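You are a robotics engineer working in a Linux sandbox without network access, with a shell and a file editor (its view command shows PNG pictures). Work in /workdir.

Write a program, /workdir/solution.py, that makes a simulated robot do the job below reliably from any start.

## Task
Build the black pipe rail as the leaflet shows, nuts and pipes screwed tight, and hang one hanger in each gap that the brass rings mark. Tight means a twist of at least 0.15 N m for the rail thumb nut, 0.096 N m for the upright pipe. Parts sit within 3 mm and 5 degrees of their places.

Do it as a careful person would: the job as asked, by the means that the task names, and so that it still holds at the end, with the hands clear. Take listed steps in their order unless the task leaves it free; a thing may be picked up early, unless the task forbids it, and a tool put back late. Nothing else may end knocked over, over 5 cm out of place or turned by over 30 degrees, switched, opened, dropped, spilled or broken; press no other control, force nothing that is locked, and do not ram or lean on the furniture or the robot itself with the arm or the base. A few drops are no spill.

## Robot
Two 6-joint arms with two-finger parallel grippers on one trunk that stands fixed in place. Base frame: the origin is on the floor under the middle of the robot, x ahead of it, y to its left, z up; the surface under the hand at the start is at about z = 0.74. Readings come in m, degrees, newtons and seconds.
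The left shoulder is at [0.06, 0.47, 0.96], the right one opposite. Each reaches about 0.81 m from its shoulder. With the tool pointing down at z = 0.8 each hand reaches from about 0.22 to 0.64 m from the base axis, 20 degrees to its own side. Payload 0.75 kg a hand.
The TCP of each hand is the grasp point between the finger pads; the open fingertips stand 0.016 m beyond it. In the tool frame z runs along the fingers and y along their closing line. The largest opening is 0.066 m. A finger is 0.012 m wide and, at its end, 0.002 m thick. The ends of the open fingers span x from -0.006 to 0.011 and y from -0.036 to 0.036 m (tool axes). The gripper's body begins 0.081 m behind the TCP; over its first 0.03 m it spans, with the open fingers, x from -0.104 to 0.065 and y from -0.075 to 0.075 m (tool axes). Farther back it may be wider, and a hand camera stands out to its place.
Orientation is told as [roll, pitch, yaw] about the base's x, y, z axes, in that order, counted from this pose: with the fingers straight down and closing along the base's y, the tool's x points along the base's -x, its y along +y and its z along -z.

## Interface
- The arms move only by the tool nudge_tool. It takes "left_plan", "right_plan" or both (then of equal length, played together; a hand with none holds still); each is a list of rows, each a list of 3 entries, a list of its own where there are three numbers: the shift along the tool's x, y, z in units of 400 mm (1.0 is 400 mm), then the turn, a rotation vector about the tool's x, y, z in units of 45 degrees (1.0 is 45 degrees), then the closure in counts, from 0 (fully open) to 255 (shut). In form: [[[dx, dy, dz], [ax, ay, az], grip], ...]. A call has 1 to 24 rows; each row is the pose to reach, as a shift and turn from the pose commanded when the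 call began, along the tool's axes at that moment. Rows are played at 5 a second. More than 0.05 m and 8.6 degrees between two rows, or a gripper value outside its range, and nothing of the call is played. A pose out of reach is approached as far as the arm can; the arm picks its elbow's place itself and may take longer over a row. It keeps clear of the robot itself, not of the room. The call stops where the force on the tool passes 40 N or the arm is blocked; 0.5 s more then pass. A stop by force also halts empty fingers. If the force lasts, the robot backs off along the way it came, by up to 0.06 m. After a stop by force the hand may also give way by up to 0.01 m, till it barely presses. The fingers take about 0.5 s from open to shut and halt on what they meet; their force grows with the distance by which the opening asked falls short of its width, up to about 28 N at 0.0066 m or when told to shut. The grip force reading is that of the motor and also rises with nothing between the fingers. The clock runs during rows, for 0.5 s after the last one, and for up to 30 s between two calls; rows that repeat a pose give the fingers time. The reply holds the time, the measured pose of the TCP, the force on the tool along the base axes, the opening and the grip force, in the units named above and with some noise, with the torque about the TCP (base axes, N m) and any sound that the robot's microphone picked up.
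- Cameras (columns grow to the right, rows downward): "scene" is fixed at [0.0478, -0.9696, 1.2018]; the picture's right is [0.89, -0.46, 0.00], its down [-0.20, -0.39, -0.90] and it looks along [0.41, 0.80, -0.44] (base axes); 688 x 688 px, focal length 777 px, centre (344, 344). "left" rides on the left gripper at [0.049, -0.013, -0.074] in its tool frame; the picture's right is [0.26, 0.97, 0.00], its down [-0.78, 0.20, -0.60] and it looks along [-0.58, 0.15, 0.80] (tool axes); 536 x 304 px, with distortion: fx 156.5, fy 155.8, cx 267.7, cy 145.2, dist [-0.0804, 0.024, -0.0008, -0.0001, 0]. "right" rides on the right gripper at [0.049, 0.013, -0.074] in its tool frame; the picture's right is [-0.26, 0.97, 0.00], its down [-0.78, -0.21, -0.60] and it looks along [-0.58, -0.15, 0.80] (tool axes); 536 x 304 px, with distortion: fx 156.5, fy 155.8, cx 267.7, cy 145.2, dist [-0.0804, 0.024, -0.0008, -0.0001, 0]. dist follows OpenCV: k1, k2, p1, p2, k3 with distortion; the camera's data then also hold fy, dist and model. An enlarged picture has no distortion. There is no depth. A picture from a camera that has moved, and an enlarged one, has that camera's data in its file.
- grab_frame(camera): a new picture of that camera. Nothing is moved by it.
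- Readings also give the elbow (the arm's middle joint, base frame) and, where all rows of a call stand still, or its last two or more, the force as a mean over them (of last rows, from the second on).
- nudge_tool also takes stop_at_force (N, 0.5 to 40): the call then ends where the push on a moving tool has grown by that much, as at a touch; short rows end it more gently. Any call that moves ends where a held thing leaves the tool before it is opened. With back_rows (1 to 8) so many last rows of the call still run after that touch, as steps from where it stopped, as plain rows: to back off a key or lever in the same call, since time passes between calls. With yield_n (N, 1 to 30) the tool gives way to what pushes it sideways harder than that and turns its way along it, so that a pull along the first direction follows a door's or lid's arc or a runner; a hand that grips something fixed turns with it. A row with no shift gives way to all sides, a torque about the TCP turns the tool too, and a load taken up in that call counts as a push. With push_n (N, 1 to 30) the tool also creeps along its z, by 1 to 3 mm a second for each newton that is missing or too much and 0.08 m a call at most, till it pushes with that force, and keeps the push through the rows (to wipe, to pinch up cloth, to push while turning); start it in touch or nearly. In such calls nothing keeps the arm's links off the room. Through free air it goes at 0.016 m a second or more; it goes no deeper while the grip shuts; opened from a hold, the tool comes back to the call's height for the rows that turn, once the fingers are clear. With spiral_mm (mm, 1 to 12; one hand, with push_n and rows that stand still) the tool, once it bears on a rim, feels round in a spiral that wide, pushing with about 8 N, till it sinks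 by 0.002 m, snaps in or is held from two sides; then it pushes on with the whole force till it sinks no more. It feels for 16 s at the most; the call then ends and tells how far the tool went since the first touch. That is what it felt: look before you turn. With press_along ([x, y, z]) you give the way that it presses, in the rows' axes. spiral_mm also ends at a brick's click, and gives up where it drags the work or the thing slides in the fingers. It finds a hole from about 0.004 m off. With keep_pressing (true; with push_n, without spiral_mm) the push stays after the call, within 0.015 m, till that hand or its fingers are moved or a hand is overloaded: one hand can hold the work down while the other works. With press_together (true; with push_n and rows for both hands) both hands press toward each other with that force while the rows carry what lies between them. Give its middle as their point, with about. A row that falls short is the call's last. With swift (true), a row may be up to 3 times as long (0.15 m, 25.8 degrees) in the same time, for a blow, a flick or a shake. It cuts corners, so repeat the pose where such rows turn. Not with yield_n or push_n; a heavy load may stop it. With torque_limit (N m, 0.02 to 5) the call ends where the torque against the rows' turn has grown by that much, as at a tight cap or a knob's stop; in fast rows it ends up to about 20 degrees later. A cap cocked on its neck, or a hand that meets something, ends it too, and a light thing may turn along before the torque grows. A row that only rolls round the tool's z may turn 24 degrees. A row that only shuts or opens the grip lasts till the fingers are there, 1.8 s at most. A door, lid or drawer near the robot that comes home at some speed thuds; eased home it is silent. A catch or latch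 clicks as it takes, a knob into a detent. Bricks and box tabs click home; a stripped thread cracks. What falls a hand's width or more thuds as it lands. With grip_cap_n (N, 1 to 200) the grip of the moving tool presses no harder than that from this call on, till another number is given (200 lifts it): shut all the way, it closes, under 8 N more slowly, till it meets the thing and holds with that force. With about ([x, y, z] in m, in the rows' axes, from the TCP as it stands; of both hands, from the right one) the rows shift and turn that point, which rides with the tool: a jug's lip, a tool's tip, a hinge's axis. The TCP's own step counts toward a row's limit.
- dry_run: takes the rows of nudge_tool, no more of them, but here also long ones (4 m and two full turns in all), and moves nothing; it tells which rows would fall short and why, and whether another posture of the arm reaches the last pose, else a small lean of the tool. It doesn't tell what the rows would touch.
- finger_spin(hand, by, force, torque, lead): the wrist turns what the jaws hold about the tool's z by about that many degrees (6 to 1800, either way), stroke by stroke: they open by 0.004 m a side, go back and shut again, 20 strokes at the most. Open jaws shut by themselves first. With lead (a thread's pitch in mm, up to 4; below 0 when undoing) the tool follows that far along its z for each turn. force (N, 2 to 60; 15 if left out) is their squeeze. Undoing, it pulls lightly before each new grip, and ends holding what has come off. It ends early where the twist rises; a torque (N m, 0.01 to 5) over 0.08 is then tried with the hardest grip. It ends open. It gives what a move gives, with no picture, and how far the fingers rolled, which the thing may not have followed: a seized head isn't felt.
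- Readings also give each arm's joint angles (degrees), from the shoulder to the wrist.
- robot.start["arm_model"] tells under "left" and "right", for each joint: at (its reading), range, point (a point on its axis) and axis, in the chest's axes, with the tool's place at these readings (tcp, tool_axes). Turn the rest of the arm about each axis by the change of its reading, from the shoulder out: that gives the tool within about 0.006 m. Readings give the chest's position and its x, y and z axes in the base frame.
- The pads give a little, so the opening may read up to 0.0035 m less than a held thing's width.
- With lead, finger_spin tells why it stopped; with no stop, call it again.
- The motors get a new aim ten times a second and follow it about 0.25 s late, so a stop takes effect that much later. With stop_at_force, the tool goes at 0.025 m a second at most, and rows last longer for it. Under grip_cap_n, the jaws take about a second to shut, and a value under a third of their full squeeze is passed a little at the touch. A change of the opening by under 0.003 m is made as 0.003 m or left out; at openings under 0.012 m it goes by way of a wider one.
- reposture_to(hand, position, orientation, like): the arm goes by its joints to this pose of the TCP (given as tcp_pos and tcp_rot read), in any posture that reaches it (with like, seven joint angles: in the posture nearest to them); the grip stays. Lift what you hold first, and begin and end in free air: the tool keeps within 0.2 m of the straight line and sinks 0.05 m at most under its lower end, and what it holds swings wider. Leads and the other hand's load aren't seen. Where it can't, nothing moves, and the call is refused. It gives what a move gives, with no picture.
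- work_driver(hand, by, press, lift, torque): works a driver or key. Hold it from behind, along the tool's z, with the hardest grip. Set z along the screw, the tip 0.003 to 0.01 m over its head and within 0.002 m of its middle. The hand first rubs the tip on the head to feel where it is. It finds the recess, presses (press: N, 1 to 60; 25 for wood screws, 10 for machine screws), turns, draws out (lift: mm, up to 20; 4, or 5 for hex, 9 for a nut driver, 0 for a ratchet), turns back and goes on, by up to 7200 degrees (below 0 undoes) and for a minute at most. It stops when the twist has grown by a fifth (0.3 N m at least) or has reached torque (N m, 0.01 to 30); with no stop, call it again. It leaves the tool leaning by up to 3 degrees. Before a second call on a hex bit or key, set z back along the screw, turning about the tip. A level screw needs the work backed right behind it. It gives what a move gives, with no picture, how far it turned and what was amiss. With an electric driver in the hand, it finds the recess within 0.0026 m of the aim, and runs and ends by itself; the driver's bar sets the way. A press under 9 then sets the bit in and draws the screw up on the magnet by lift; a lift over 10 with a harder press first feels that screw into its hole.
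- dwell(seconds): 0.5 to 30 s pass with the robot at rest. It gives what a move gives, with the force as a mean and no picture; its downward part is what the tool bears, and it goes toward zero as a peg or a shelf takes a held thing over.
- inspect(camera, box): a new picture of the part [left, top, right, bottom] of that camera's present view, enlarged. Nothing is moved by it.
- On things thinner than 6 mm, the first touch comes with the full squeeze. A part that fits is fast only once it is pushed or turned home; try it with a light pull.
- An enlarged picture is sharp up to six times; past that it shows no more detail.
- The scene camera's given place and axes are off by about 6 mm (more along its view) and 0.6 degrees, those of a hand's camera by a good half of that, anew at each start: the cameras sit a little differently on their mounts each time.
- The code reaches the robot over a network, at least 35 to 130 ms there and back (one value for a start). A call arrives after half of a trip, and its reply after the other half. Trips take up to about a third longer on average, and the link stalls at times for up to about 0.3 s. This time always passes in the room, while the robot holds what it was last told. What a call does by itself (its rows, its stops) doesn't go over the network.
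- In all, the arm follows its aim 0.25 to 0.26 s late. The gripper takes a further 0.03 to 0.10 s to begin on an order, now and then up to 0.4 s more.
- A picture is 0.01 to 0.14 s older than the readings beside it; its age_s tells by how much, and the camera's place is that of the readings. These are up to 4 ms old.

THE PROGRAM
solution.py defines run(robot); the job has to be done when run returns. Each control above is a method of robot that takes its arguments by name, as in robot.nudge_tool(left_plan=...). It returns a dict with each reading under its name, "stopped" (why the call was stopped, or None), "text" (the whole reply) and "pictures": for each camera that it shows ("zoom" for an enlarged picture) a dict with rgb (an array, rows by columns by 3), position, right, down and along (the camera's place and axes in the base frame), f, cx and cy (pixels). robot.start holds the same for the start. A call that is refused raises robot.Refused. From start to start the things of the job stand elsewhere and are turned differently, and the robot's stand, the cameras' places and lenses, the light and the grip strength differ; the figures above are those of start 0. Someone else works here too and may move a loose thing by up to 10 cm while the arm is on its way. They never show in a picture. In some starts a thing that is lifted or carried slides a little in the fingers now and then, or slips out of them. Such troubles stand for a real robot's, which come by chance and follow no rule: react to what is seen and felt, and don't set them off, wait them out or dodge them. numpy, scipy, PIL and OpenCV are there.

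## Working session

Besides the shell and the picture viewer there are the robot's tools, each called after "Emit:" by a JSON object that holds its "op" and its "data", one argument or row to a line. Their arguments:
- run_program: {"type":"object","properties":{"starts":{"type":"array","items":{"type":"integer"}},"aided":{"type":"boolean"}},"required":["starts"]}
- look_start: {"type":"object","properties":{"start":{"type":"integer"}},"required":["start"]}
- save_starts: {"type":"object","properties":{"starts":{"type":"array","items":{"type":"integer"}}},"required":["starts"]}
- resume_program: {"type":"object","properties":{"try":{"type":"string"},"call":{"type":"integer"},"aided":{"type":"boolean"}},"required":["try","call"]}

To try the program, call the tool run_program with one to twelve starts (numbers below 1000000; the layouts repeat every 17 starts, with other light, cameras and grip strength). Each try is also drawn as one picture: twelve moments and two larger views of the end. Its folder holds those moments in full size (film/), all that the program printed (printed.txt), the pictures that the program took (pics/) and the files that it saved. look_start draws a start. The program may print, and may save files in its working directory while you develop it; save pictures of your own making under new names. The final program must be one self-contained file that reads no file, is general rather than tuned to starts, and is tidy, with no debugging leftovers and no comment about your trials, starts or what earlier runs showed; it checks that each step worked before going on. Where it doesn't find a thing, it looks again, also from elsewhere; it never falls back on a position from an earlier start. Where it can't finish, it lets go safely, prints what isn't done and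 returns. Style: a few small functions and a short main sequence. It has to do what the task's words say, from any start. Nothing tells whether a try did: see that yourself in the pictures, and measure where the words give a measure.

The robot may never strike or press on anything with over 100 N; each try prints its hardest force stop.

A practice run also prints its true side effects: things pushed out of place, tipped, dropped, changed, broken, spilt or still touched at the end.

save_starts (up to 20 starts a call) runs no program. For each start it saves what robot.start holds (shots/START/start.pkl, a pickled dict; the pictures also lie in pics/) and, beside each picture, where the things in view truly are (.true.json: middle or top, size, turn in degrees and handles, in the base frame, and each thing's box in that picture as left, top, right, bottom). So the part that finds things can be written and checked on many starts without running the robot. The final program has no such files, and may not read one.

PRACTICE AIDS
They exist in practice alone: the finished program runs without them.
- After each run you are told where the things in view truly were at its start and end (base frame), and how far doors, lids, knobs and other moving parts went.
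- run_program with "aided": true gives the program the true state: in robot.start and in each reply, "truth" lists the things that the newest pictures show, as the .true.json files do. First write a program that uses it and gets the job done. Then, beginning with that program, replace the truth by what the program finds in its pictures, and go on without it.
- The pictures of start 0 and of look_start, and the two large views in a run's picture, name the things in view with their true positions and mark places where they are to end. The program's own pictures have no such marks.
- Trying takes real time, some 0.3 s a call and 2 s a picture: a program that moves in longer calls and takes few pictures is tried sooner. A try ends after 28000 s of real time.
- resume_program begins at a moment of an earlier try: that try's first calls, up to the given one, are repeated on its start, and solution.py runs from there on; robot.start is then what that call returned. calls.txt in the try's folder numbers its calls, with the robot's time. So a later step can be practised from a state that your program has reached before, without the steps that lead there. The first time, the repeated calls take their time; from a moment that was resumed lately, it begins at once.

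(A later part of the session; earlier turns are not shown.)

View /workdir/runs/002_start0/pics/001_zoom.png

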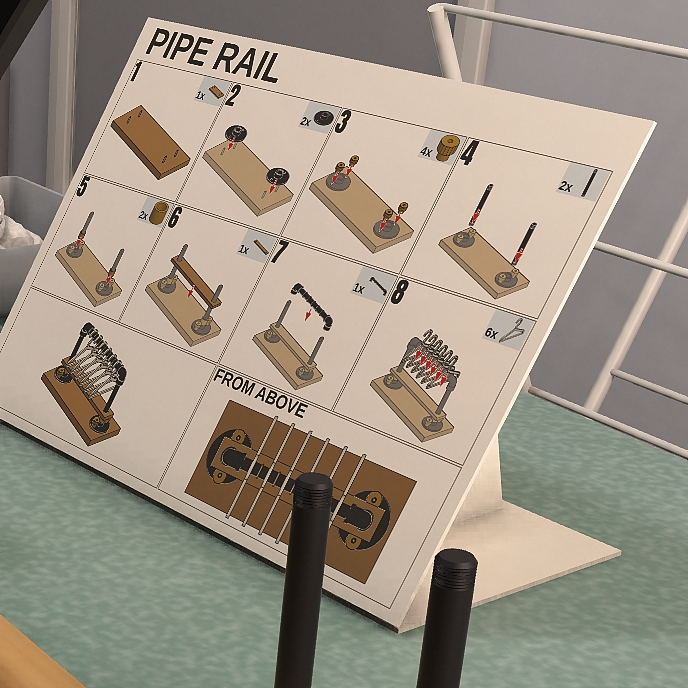

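View /workdir/runs/002_start0/pics/003_zoom.png

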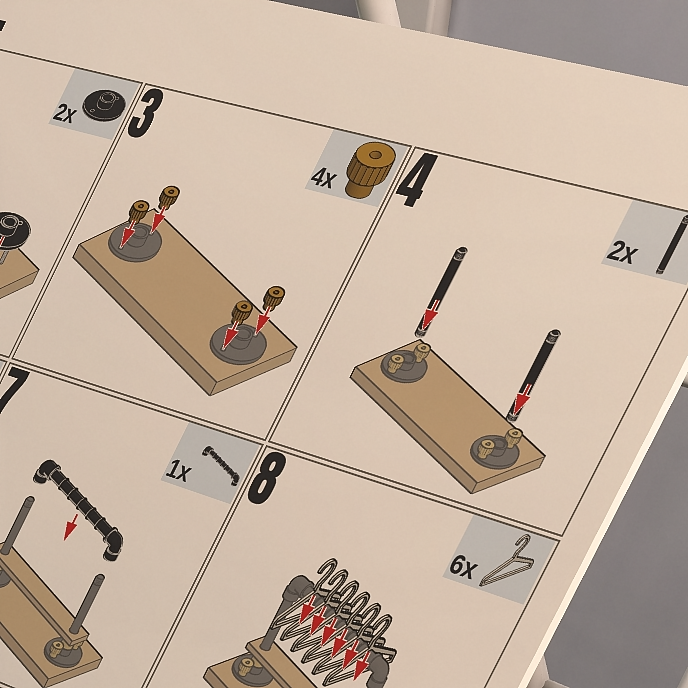

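View /workdir/runs/002_start0/pics/004_zoom.png

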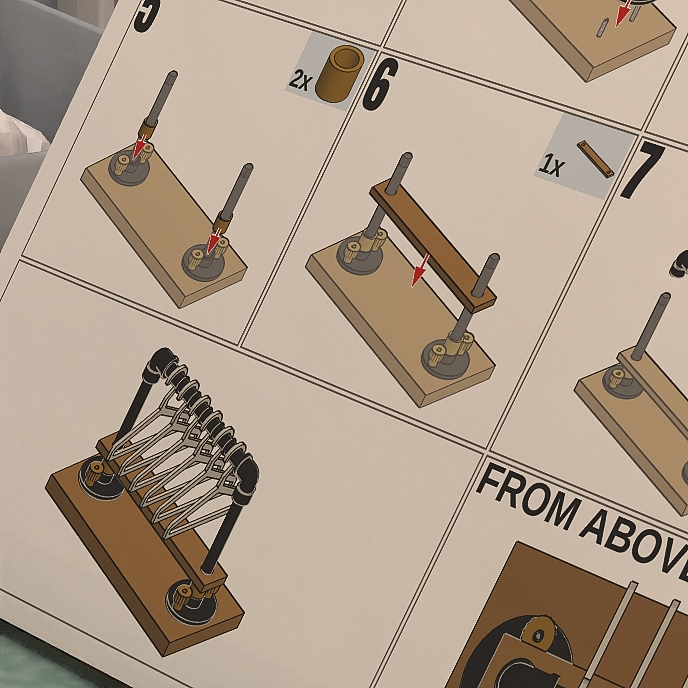

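View /workdir/runs/002_start0/pics/005_zoom.png

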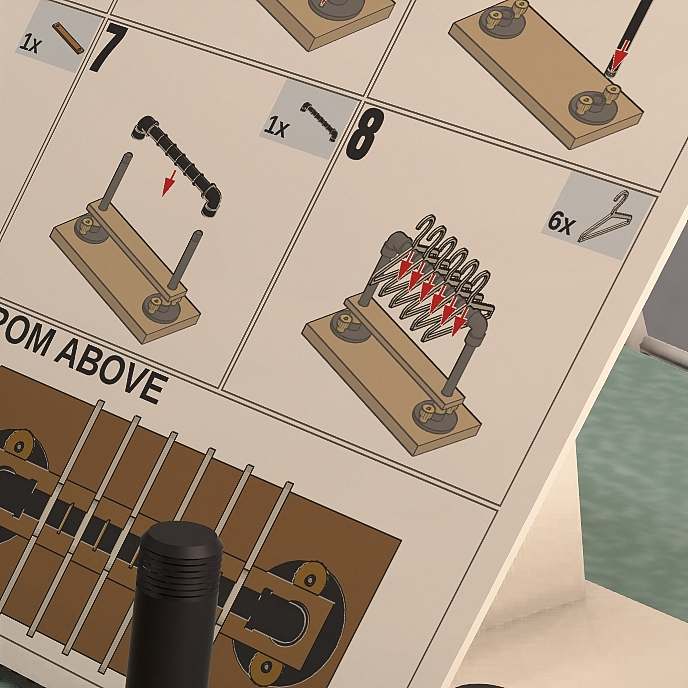

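View /workdir/runs/002_start0/pics/008_zoom.png

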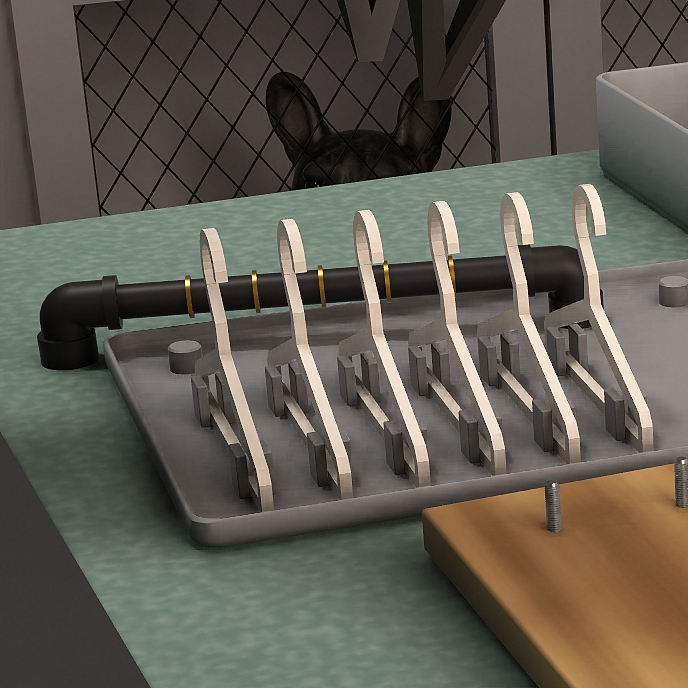

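View /workdir/runs/002_start0/pics/010_zoom.png

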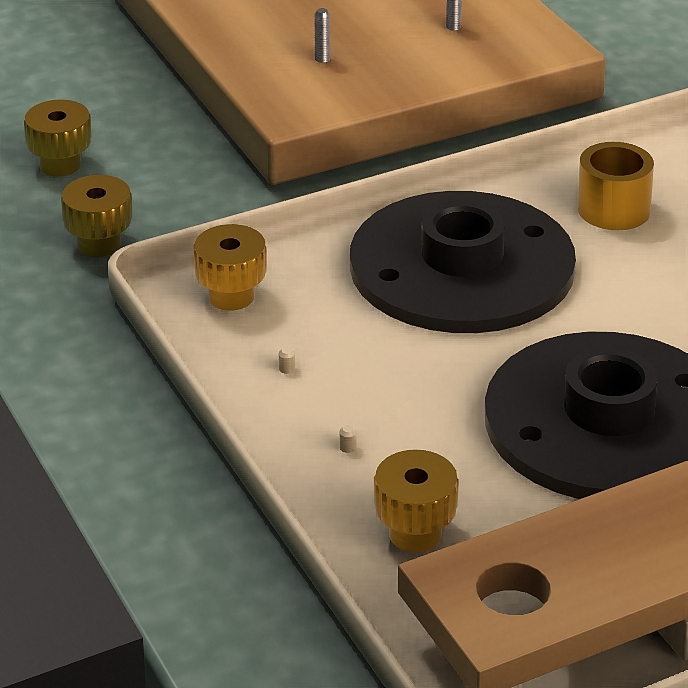

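View /workdir/runs/002_start0/pics/011_zoom.png

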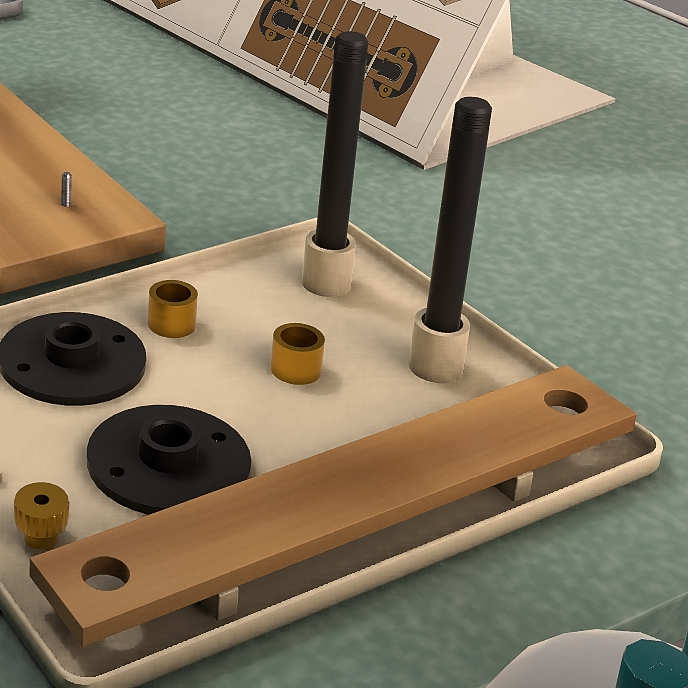

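View /workdir/runs/002_start0/film.png

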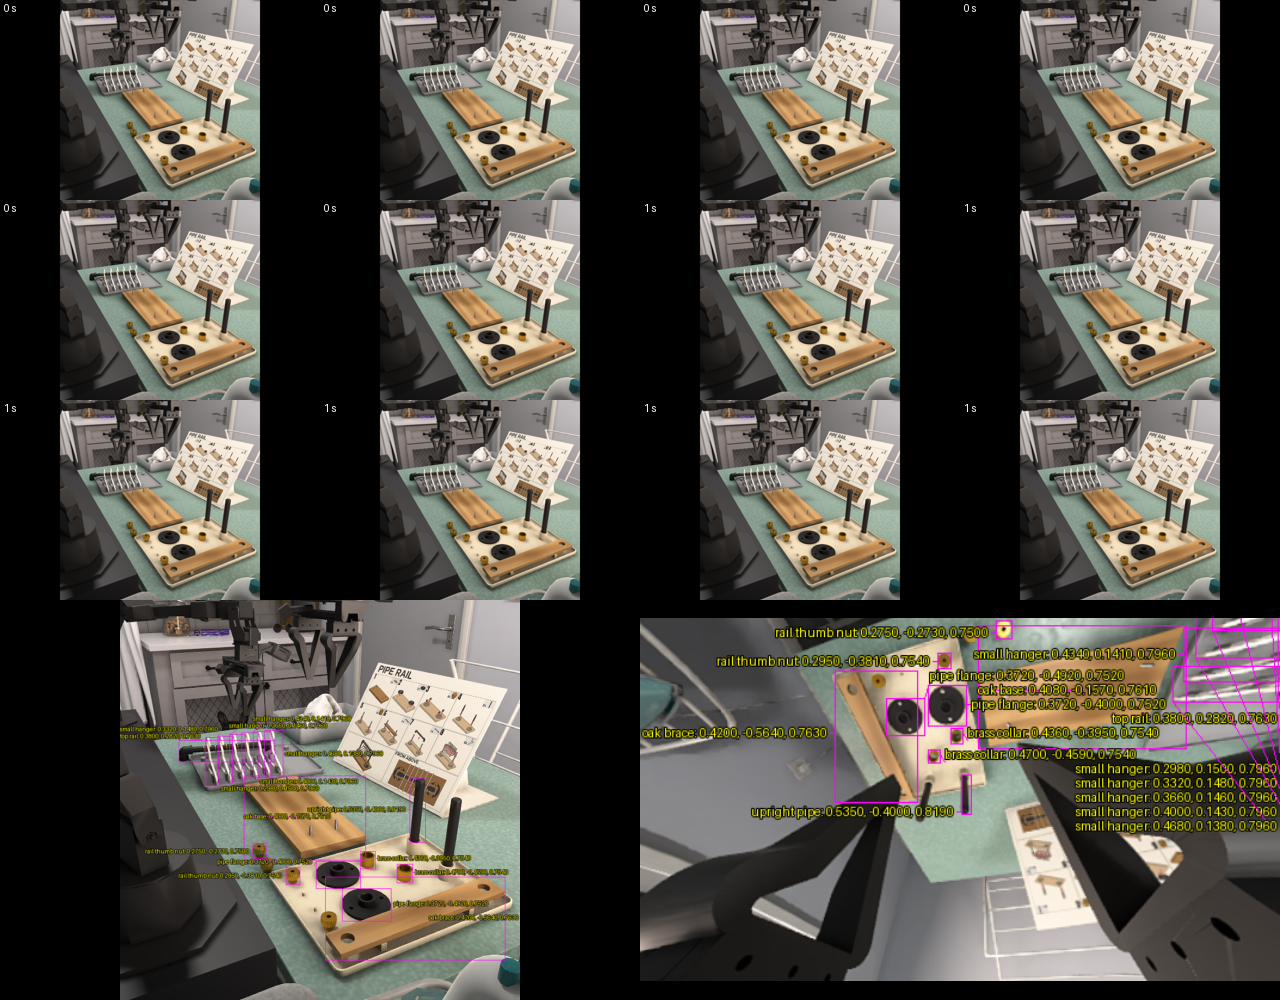

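```bash
cd /workdir; mkdir -p tmp; cat > tmp/m.py <<'EOF'
import pickle, numpy as np, cv2, json
ims=[]
for s in range(17):
    d=pickle.load(open(f'shots/{s}/start.pkl','rb'))
    p=d['pictures']['scene']
    im=cv2.cvtColor(p['rgb'],cv2.COLOR_RGB2BGR).copy()
    cv2.putText(im,str(s),(10,40),0,1.4,(0,255,255),3)
    ims.append(im)
    print(s,p['position'],p['along'],p['f'],d['left_tcp_pos'],d['right_tcp_pos'],d['chest position'], d['pictures']['left']['f'])
    T={}
    for c in ('scene','left','right'):
        for t in json.load(open(f'shots/{s}/pics/000_{c}.true.json'))['things']:
            T[(t['name'],tuple(t['centre']))]=t
    for k in sorted(T): 
        t=T[k]
        if s<4 or 'hanger' not in t['name']: print('    ',t['name'],t['centre'],t['size'],t['yaw'],t['tilt'])
ims.append(ims[0]*0)
for k in range(3):
    a=ims[6*k:6*k+6]
    cv2.imwrite(f'tmp/m{k}.png',np.vstack([np.hstack(a[:3]),np.hstack(a[3:])]))
EOF
python3 tmp/m.py
```

```text
0 [ 0.0478 -0.9696  1.2018] [ 0.4141  0.7987 -0.4366] 776.7 [0.3518, 0.0132, 0.9531] [0.3585, -0.3666, 1.0854] [-0.0001, 0.0003, 0.96] 156.5
     brass collar [0.436, -0.395, 0.754] [0.026, 0.026, 0.02] 93.0 0
     brass collar [0.47, -0.459, 0.754] [0.026, 0.026, 0.02] -47.0 0
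     oak base [0.408, -0.157, 0.761] [0.34, 0.14, 0.043] -91.0 0
     oak brace [0.42, -0.564, 0.763] [0.296, 0.044, 0.01] 0.0 0
     pipe flange [0.372, -0.492, 0.752] [0.076, 0.076, 0.017] -90.0 0
     pipe flange [0.372, -0.4, 0.752] [0.076, 0.076, 0.017] -90.0 0
     rail thumb nut [0.275, -0.273, 0.75] [0.024, 0.024, 0.021] 144.0 0
     rail thumb nut [0.295, -0.381, 0.754] [0.024, 0.024, 0.021] -90.0 0
     small hanger [0.298, 0.15, 0.796] [0.005, 0.15, 0.105] -4.0 0
     small hanger [0.332, 0.148, 0.796] [0.005, 0.15, 0.105] -4.0 0
     small hanger [0.366, 0.146, 0.796] [0.005, 0.15, 0.105] -4.0 0
     small hanger [0.4, 0.143, 0.796] [0.005, 0.15, 0.105] -4.0 0
     small hanger [0.434, 0.141, 0.796] [0.005, 0.15, 0.105] -4.0 0
     small hanger [0.468, 0.138, 0.796] [0.005, 0.15, 0.105] -4.0 0
     top rail [0.38, 0.282, 0.763] [0.278, 0.028, 0.041] 164.0 1
     upright pipe [0.535, -0.4, 0.819] [0.017, 0.017, 0.15] -90.0 0
1 [-0.1047 -0.8651  1.2443] [ 0.5457  0.7082 -0.448 ] 613.7 [0.3483, 0.0578, 1.0287] [0.3816, -0.3568, 1.0295] [0.0002, 0.0, 0.96] 156.5
     brass collar [0.506, -0.505, 0.754] [0.026, 0.026, 0.02] 147.0 0
     brass collar [0.556, -0.27, 0.75] [0.026, 0.026, 0.02] -99.0 0
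     oak base [0.478, -0.13, 0.761] [0.34, 0.14, 0.043] 8.0 0
     oak brace [0.47, -0.564, 0.763] [0.296, 0.044, 0.01] 0.0 0
     pipe flange [0.422, -0.492, 0.752] [0.076, 0.076, 0.017] -90.0 0
     pipe flange [0.422, -0.4, 0.752] [0.076, 0.076, 0.017] -90.0 0
     rail thumb nut [0.325, -0.461, 0.754] [0.024, 0.024, 0.021] 134.0 0
     rail thumb nut [0.345, -0.381, 0.754] [0.024, 0.024, 0.021] -90.0 0
     small hanger [0.351, 0.139, 0.796] [0.005, 0.15, 0.105] 2.0 0
     small hanger [0.385, 0.14, 0.796] [0.005, 0.15, 0.105] 2.0 0
     small hanger [0.419, 0.141, 0.796] [0.005, 0.15, 0.105] 2.0 0
     small hanger [0.453, 0.142, 0.796] [0.005, 0.15, 0.105] 2.0 0
     small hanger [0.487, 0.143, 0.796] [0.005, 0.15, 0.105] 2.0 0
     small hanger [0.521, 0.144, 0.796] [0.005, 0.15, 0.105] 2.0 0
     top rail [0.472, 0.26, 0.765] [0.278, 0.028, 0.041] 2.0 0
     upright pipe [0.585, -0.4, 0.819] [0.017, 0.017, 0.15] -90.0 0
2 [-0.0553 -0.9     1.2309] [ 0.5015  0.7406 -0.4473] 624.6 [0.3524, 0.0088, 0.9787] [0.3754, -0.3241, 1.019] [0.0001, 0.0, 0.9599] 156.5
     brass collar [0.504, -0.456, 0.754] [0.026, 0.026, 0.02] 72.0 0
     brass collar [0.535, -0.405, 0.754] [0.026, 0.026, 0.02] 138.0 0
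     oak base [0.492, -0.15, 0.761] [0.34, 0.14, 0.043] 105.0 0
     oak brace [0.47, -0.564, 0.763] [0.296, 0.044, 0.01] 0.0 0
     pipe flange [0.422, -0.492, 0.752] [0.076, 0.076, 0.017] -90.0 0
     pipe flange [0.422, -0.4, 0.752] [0.076, 0.076, 0.017] -90.0 0
     rail thumb nut [0.329, -0.34, 0.752] [0.024, 0.024, 0.021] 81.0 16
     rail thumb nut [0.345, -0.424, 0.754] [0.024, 0.024, 0.021] -90.0 0
     small hanger [0.342, 0.145, 0.796] [0.005, 0.15, 0.105] 2.0 0
     small hanger [0.376, 0.146, 0.796] [0.005, 0.15, 0.105] 2.0 0
     small hanger [0.41, 0.147, 0.796] [0.005, 0.15, 0.105] 2.0 0
     small hanger [0.444, 0.148, 0.796] [0.005, 0.15, 0.105] 2.0 0
     small hanger [0.478, 0.15, 0.796] [0.005, 0.15, 0.105] 2.0 0
     small hanger [0.512, 0.151, 0.796] [0.005, 0.15, 0.105] 2.0 0
     top rail [0.463, 0.267, 0.765] [0.278, 0.028, 0.041] 2.0 0
     upright pipe [0.585, -0.4, 0.819] [0.017, 0.017, 0.15] -90.0 0
3 [-0.0177 -0.8581  1.2669] [ 0.4477  0.7213 -0.5284] 648.2 [0.3437, 0.0809, 0.985] [0.3676, -0.2514, 0.9887] [0.0, 0.0, 0.96] 156.5
     brass collar [0.523, -0.354, 0.754] [0.026, 0.026, 0.02] -125.0 0
     brass collar [0.529, -0.458, 0.754] [0.026, 0.026, 0.02] 172.0 0
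     oak base [0.441, -0.083, 0.761] [0.34, 0.14, 0.043] 89.0 0
     oak brace [0.461, -0.518, 0.763] [0.296, 0.044, 0.01] 0.0 0
     pipe flange [0.412, -0.446, 0.752] [0.076, 0.076, 0.017] -90.0 0
     pipe flange [0.412, -0.354, 0.752] [0.076, 0.076, 0.017] -90.0 0
     rail thumb nut [0.324, -0.217, 0.75] [0.024, 0.024, 0.021] -26.0 0
     rail thumb nut [0.335, -0.378, 0.754] [0.024, 0.024, 0.021] -90.0 0
     small hanger [0.353, 0.207, 0.796] [0.005, 0.15, 0.105] 1.0 0
     small hanger [0.387, 0.208, 0.796] [0.005, 0.15, 0.105] 1.0 0
     small hanger [0.421, 0.208, 0.796] [0.005, 0.15, 0.105] 1.0 0
     small hanger [0.455, 0.209, 0.796] [0.005, 0.15, 0.105] 1.0 0
     small hanger [0.489, 0.209, 0.796] [0.005, 0.15, 0.105] 1.0 0
     small hanger [0.523, 0.21, 0.796] [0.005, 0.15, 0.105] 1.0 0
     top rail [0.476, 0.327, 0.765] [0.278, 0.028, 0.041] 1.0 0
     upright pipe [0.575, -0.354, 0.819] [0.017, 0.017, 0.15] -90.0 0
4 [0.053  0.7693 1.1765] [ 0.4576 -0.8044 -0.3789] 838.2 [0.3388, 0.0993, 0.9787] [0.3092, -0.1718, 1.072] [0.0001, 0.0001, 0.9601] 156.5
     brass collar [0.437, -0.38, 0.754] [0.026, 0.026, 0.02] -10.0 0
     brass collar [0.489, -0.36, 0.754] [0.026, 0.026, 0.02] 63.0 0
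     oak base [0.476, -0.099, 0.761] [0.34, 0.14, 0.043] -98.0 0
     oak brace [0.42, -0.514, 0.763] [0.296, 0.044, 0.01] 0.0 0
     pipe flange [0.372, -0.442, 0.752] [0.076, 0.076, 0.017] -90.0 0
     pipe flange [0.372, -0.35, 0.752] [0.076, 0.076, 0.017] -90.0 0
     rail thumb nut [0.295, -0.374, 0.754] [0.024, 0.024, 0.021] -90.0 0
     rail thumb nut [0.295, -0.331, 0.754] [0.024, 0.024, 0.021] -90.0 0
     top rail [0.43, 0.327, 0.765] [0.278, 0.028, 0.041] -2.0 0
     upright pipe [0.535, -0.35, 0.819] [0.017, 0.017, 0.15] -90.0 0
5 [0.178  0.81   1.3139] [ 0.3079 -0.7896 -0.5308] 805.3 [0.3518, 0.0245, 0.9541] [0.3529, -0.2242, 1.0727] [-0.0, 0.0, 0.96] 156.5
     brass collar [0.458, -0.352, 0.754] [0.026, 0.026, 0.02] -175.0 0
     brass collar [0.464, -0.45, 0.754] [0.026, 0.026, 0.02] -93.0 0
     oak base [0.413, -0.065, 0.761] [0.34, 0.14, 0.043] -13.0 0
     oak brace [0.421, -0.52, 0.763] [0.296, 0.044, 0.01] -3.0 0
     pipe flange [0.376, -0.446, 0.752] [0.076, 0.076, 0.017] -93.0 0
     pipe flange [0.381, -0.354, 0.752] [0.076, 0.076, 0.017] -93.0 0
     rail thumb nut [0.286, -0.323, 0.754] [0.024, 0.024, 0.021] -65.0 0
     rail thumb nut [0.303, -0.374, 0.754] [0.024, 0.024, 0.021] -93.0 0
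     top rail [0.42, 0.36, 0.763] [0.278, 0.028, 0.041] 16.0 1
     upright pipe [0.544, -0.362, 0.819] [0.017, 0.017, 0.15] -93.0 0
6 [ 0.0564 -0.9964  1.1516] [ 0.4066  0.8411 -0.3566] 682.9 [0.3516, 0.002, 0.9542] [0.3432, -0.3076, 1.0669] [-0.0, 0.0, 0.96] 156.5
     brass collar [0.5, -0.494, 0.754] [0.026, 0.026, 0.02] -89.0 0
     brass collar [0.528, -0.439, 0.754] [0.026, 0.026, 0.02] -88.0 0
     oak base [0.483, -0.152, 0.761] [0.34, 0.14, 0.043] 69.0 0
     oak brace [0.462, -0.567, 0.763] [0.296, 0.044, 0.01] 1.0 0
     pipe flange [0.41, -0.404, 0.752] [0.076, 0.076, 0.017] -89.0 0
     pipe flange [0.412, -0.496, 0.752] [0.076, 0.076, 0.017] -89.0 0
     rail thumb nut [0.333, -0.387, 0.754] [0.024, 0.024, 0.021] -89.0 0
     rail thumb nut [0.334, -0.43, 0.754] [0.024, 0.024, 0.021] -89.0 0
     top rail [0.478, 0.266, 0.765] [0.278, 0.028, 0.041] -1.0 0
     upright pipe [0.573, -0.401, 0.819] [0.017, 0.017, 0.15] -89.0 0
7 [ 0.0931 -0.8912  1.2942] [ 0.357   0.7689 -0.5304] 673.9 [0.2797, 0.0723, 1.0432] [0.3605, -0.2809, 1.0505] [-0.0001, 0.0001, 0.9599] 156.5
     brass collar [0.37, -0.238, 0.75] [0.026, 0.026, 0.02] -109.0 0
     brass collar [0.549, -0.412, 0.754] [0.026, 0.026, 0.02] -149.0 0
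     oak base [0.53, -0.1, 0.761] [0.34, 0.14, 0.043] -69.0 0
     oak brace [0.479, -0.518, 0.763] [0.296, 0.044, 0.01] -1.0 0
     pipe flange [0.433, -0.445, 0.752] [0.076, 0.076, 0.017] -91.0 0
     pipe flange [0.436, -0.353, 0.752] [0.076, 0.076, 0.017] -91.0 0
     rail thumb nut [0.325, -0.219, 0.75] [0.024, 0.024, 0.021] 61.0 0
     rail thumb nut [0.358, -0.375, 0.754] [0.024, 0.024, 0.021] -91.0 0
     top rail [0.474, 0.315, 0.765] [0.278, 0.028, 0.041] 1.0 0
     upright pipe [0.598, -0.357, 0.819] [0.017, 0.017, 0.15] -91.0 0
8 [ 0.0414 -1.0053  1.1333] [ 0.3945  0.8542 -0.3386] 846.0 [0.3489, 0.0497, 0.9876] [0.3965, -0.3749, 1.0374] [0.0001, 0.0001, 0.9599] 156.5
     brass collar [0.449, -0.471, 0.754] [0.026, 0.026, 0.02] -34.0 0
     brass collar [0.505, -0.335, 0.75] [0.026, 0.026, 0.02] -36.0 0
     oak base [0.409, -0.084, 0.761] [0.34, 0.14, 0.043] 9.0 0
     oak brace [0.413, -0.57, 0.763] [0.296, 0.044, 0.01] 0.0 0
     pipe flange [0.364, -0.406, 0.752] [0.076, 0.076, 0.017] -90.0 0
     pipe flange [0.365, -0.498, 0.752] [0.076, 0.076, 0.017] -90.0 0
     rail thumb nut [0.287, -0.431, 0.754] [0.024, 0.024, 0.021] -90.0 0
     rail thumb nut [0.287, -0.388, 0.754] [0.024, 0.024, 0.021] -90.0 0
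     top rail [0.399, 0.326, 0.763] [0.278, 0.028, 0.041] 23.0 1
     upright pipe [0.527, -0.405, 0.819] [0.017, 0.017, 0.15] -90.0 0
9 [0.1422 0.0553 1.8246] [ 0.1646 -0.1006 -0.9812] 669.5 [0.28, 0.0756, 1.0631] [0.3954, -0.3037, 1.0775] [0.0, -0.0001, 0.9601] 156.5
     brass collar [0.416, -0.395, 0.754] [0.026, 0.026, 0.02] 81.0 0
     brass collar [0.448, -0.321, 0.754] [0.026, 0.026, 0.02] -53.0 0
     oak base [0.378, -0.07, 0.761] [0.34, 0.14, 0.043] 26.0 0
     oak brace [0.377, -0.51, 0.763] [0.296, 0.044, 0.01] 1.0 0
     pipe flange [0.326, -0.347, 0.752] [0.076, 0.076, 0.017] -89.0 0
     pipe flange [0.328, -0.439, 0.752] [0.076, 0.076, 0.017] -89.0 0
     rail thumb nut [0.223, -0.252, 0.75] [0.024, 0.024, 0.021] -121.0 0
     rail thumb nut [0.231, -0.344, 0.754] [0.024, 0.024, 0.021] -100.0 0
     top rail [0.37, 0.313, 0.765] [0.278, 0.028, 0.041] 0.0 0
     upright pipe [0.489, -0.344, 0.819] [0.017, 0.017, 0.15] -89.0 0
10 [-0.066  -0.9358  1.2931] [ 0.4528  0.7242 -0.5201] 625.7 [0.3519, -0.0019, 0.9541] [0.3772, -0.4584, 1.0555] [0.0002, -0.0, 0.9599] 156.5
     brass collar [0.472, -0.5, 0.754] [0.026, 0.026, 0.02] 42.0 0
     brass collar [0.495, -0.448, 0.754] [0.026, 0.026, 0.02] -176.0 0
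     oak base [0.416, -0.201, 0.761] [0.34, 0.14, 0.043] -179.0 0
     oak brace [0.42, -0.614, 0.763] [0.296, 0.044, 0.01] 0.0 0
     pipe flange [0.372, -0.542, 0.752] [0.076, 0.076, 0.017] -90.0 0
     pipe flange [0.372, -0.45, 0.752] [0.076, 0.076, 0.017] -90.0 0
     rail thumb nut [0.295, -0.381, 0.75] [0.024, 0.024, 0.021] -72.0 0
     rail thumb nut [0.297, -0.331, 0.75] [0.024, 0.024, 0.021] 135.0 0
     top rail [0.414, 0.225, 0.765] [0.278, 0.028, 0.041] 3.0 0
     upright pipe [0.535, -0.45, 0.819] [0.017, 0.017, 0.15] -90.0 0
11 [0.1955 0.7669 1.2762] [ 0.2156 -0.8375 -0.502 ] 794.1 [0.2867, 0.0386, 1.045] [0.36, -0.2737, 1.0124] [-0.0001, 0.0001, 0.96] 156.5
     brass collar [0.267, -0.281, 0.75] [0.026, 0.026, 0.02] 89.0 0
     brass collar [0.42, -0.423, 0.754] [0.026, 0.026, 0.02] -82.0 0
     oak base [0.391, -0.106, 0.761] [0.34, 0.14, 0.043] -84.0 0
     oak brace [0.368, -0.521, 0.763] [0.296, 0.044, 0.01] -2.0 0
     pipe flange [0.323, -0.447, 0.752] [0.076, 0.076, 0.017] -92.0 0
     pipe flange [0.327, -0.355, 0.752] [0.076, 0.076, 0.017] -92.0 0
     rail thumb nut [0.249, -0.376, 0.754] [0.024, 0.024, 0.021] -92.0 0
     rail thumb nut [0.251, -0.333, 0.754] [0.024, 0.024, 0.021] -92.0 0
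     top rail [0.365, 0.314, 0.765] [0.278, 0.028, 0.041] 3.0 0
     upright pipe [0.49, -0.362, 0.819] [0.017, 0.017, 0.15] -92.0 0
12 [0.1655 0.7425 1.0959] [ 0.3071 -0.8997 -0.3103] 794.4 [0.3503, 0.0386, 0.9544] [0.3103, -0.2803, 1.0885] [0.0, 0.0003, 0.9601] 156.5
     brass collar [0.468, -0.449, 0.754] [0.026, 0.026, 0.02] -67.0 0
     brass collar [0.495, -0.496, 0.754] [0.026, 0.026, 0.02] 138.0 0
     oak base [0.419, -0.165, 0.761] [0.34, 0.14, 0.043] -175.0 0
     oak brace [0.42, -0.564, 0.763] [0.296, 0.044, 0.01] 0.0 0
     pipe flange [0.372, -0.492, 0.752] [0.076, 0.076, 0.017] -90.0 0
     pipe flange [0.372, -0.4, 0.752] [0.076, 0.076, 0.017] -90.0 0
     rail thumb nut [0.276, -0.293, 0.75] [0.024, 0.024, 0.021] 172.0 0
     rail thumb nut [0.295, -0.381, 0.754] [0.024, 0.024, 0.021] -90.0 0
     top rail [0.42, 0.263, 0.765] [0.278, 0.028, 0.041] 0.0 0
     upright pipe [0.535, -0.4, 0.819] [0.017, 0.017, 0.15] -90.0 0
13 [-0.0023 -0.8974  1.3007] [ 0.3543  0.764  -0.5392] 680.8 [0.348, 0.0542, 1.0012] [0.339, -0.3131, 1.0828] [0.0001, -0.0001, 0.96] 156.5
     brass collar [0.413, -0.424, 0.754] [0.026, 0.026, 0.02] 111.0 0
     brass collar [0.448, -0.352, 0.754] [0.026, 0.026, 0.02] 39.0 0
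     oak base [0.406, -0.104, 0.761] [0.34, 0.14, 0.043] -83.0 0
     oak brace [0.386, -0.518, 0.763] [0.296, 0.044, 0.01] 0.0 0
     pipe flange [0.338, -0.446, 0.752] [0.076, 0.076, 0.017] -90.0 0
     pipe flange [0.339, -0.354, 0.752] [0.076, 0.076, 0.017] -90.0 0
     rail thumb nut [0.256, -0.288, 0.75] [0.024, 0.024, 0.021] -163.0 0
     rail thumb nut [0.262, -0.334, 0.754] [0.024, 0.024, 0.021] -90.0 0
     top rail [0.38, 0.319, 0.765] [0.278, 0.028, 0.041] -2.0 0
     upright pipe [0.502, -0.355, 0.819] [0.017, 0.017, 0.15] -90.0 0
14 [ 0.0062 -0.9456  1.1139] [ 0.3987  0.8643 -0.3068] 731.9 [0.3481, 0.0604, 1.0141] [0.3504, -0.2275, 1.0039] [-0.0001, -0.0001, 0.9602] 156.5
     brass collar [0.457, -0.42, 0.754] [0.026, 0.026, 0.02] 114.0 0
     brass collar [0.489, -0.351, 0.754] [0.026, 0.026, 0.02] -5.0 0
     oak base [0.478, -0.091, 0.761] [0.34, 0.14, 0.043] -84.0 0
     oak brace [0.435, -0.507, 0.763] [0.296, 0.044, 0.01] 2.0 0
     pipe flange [0.381, -0.345, 0.752] [0.076, 0.076, 0.017] -88.0 0
     pipe flange [0.384, -0.437, 0.752] [0.076, 0.076, 0.017] -88.0 0
     rail thumb nut [0.271, -0.218, 0.75] [0.024, 0.024, 0.021] -76.0 0
     rail thumb nut [0.304, -0.328, 0.754] [0.024, 0.024, 0.021] -88.0 0
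     top rail [0.435, 0.319, 0.765] [0.278, 0.028, 0.041] 0.0 0
     upright pipe [0.544, -0.339, 0.819] [0.017, 0.017, 0.15] -88.0 0
15 [0.0415 0.8287 1.2491] [ 0.4733 -0.7737 -0.4212] 775.3 [0.2849, 0.0488, 1.0727] [0.4223, -0.2342, 0.9891] [0.0001, -0.0, 0.96] 156.5
     brass collar [0.457, -0.345, 0.754] [0.026, 0.026, 0.02] -86.0 0
     brass collar [0.494, -0.43, 0.754] [0.026, 0.026, 0.02] 99.0 0
     oak base [0.43, -0.1, 0.761] [0.34, 0.14, 0.043] -90.0 0
     oak brace [0.429, -0.512, 0.763] [0.296, 0.044, 0.01] 4.0 0
     pipe flange [0.369, -0.352, 0.752] [0.076, 0.076, 0.017] -86.0 0
     pipe flange [0.376, -0.444, 0.752] [0.076, 0.076, 0.017] -86.0 0
     rail thumb nut [0.272, -0.422, 0.754] [0.024, 0.024, 0.021] -87.0 0
     rail thumb nut [0.294, -0.382, 0.754] [0.024, 0.024, 0.021] -86.0 0
     top rail [0.463, 0.37, 0.763] [0.278, 0.028, 0.041] 25.0 1
     upright pipe [0.531, -0.34, 0.819] [0.017, 0.017, 0.15] -86.0 0
16 [-0.0978  0.9222  1.3632] [ 0.3801 -0.8239 -0.4204] 945.1 [0.3523, -0.0025, 0.9536] [0.3829, -0.4589, 0.9789] [0.0002, 0.0001, 0.9599] 156.5
     brass collar [0.274, -0.326, 0.75] [0.026, 0.026, 0.02] 136.0 0
     brass collar [0.392, -0.446, 0.754] [0.026, 0.026, 0.02] -83.0 0
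     oak base [0.388, -0.199, 0.761] [0.34, 0.14, 0.043] 7.0 0
     oak brace [0.355, -0.612, 0.763] [0.296, 0.044, 0.01] -4.0 0
     pipe flange [0.312, -0.537, 0.752] [0.076, 0.076, 0.017] -94.0 0
     pipe flange [0.318, -0.445, 0.752] [0.076, 0.076, 0.017] -94.0 0
     rail thumb nut [0.226, -0.324, 0.75] [0.024, 0.024, 0.021] 83.0 0
     rail thumb nut [0.243, -0.421, 0.754] [0.024, 0.024, 0.021] -94.0 0
     top rail [0.38, 0.206, 0.765] [0.278, 0.028, 0.041] -2.0 0
     upright pipe [0.481, -0.457, 0.819] [0.017, 0.017, 0.15] -94.0 0
```

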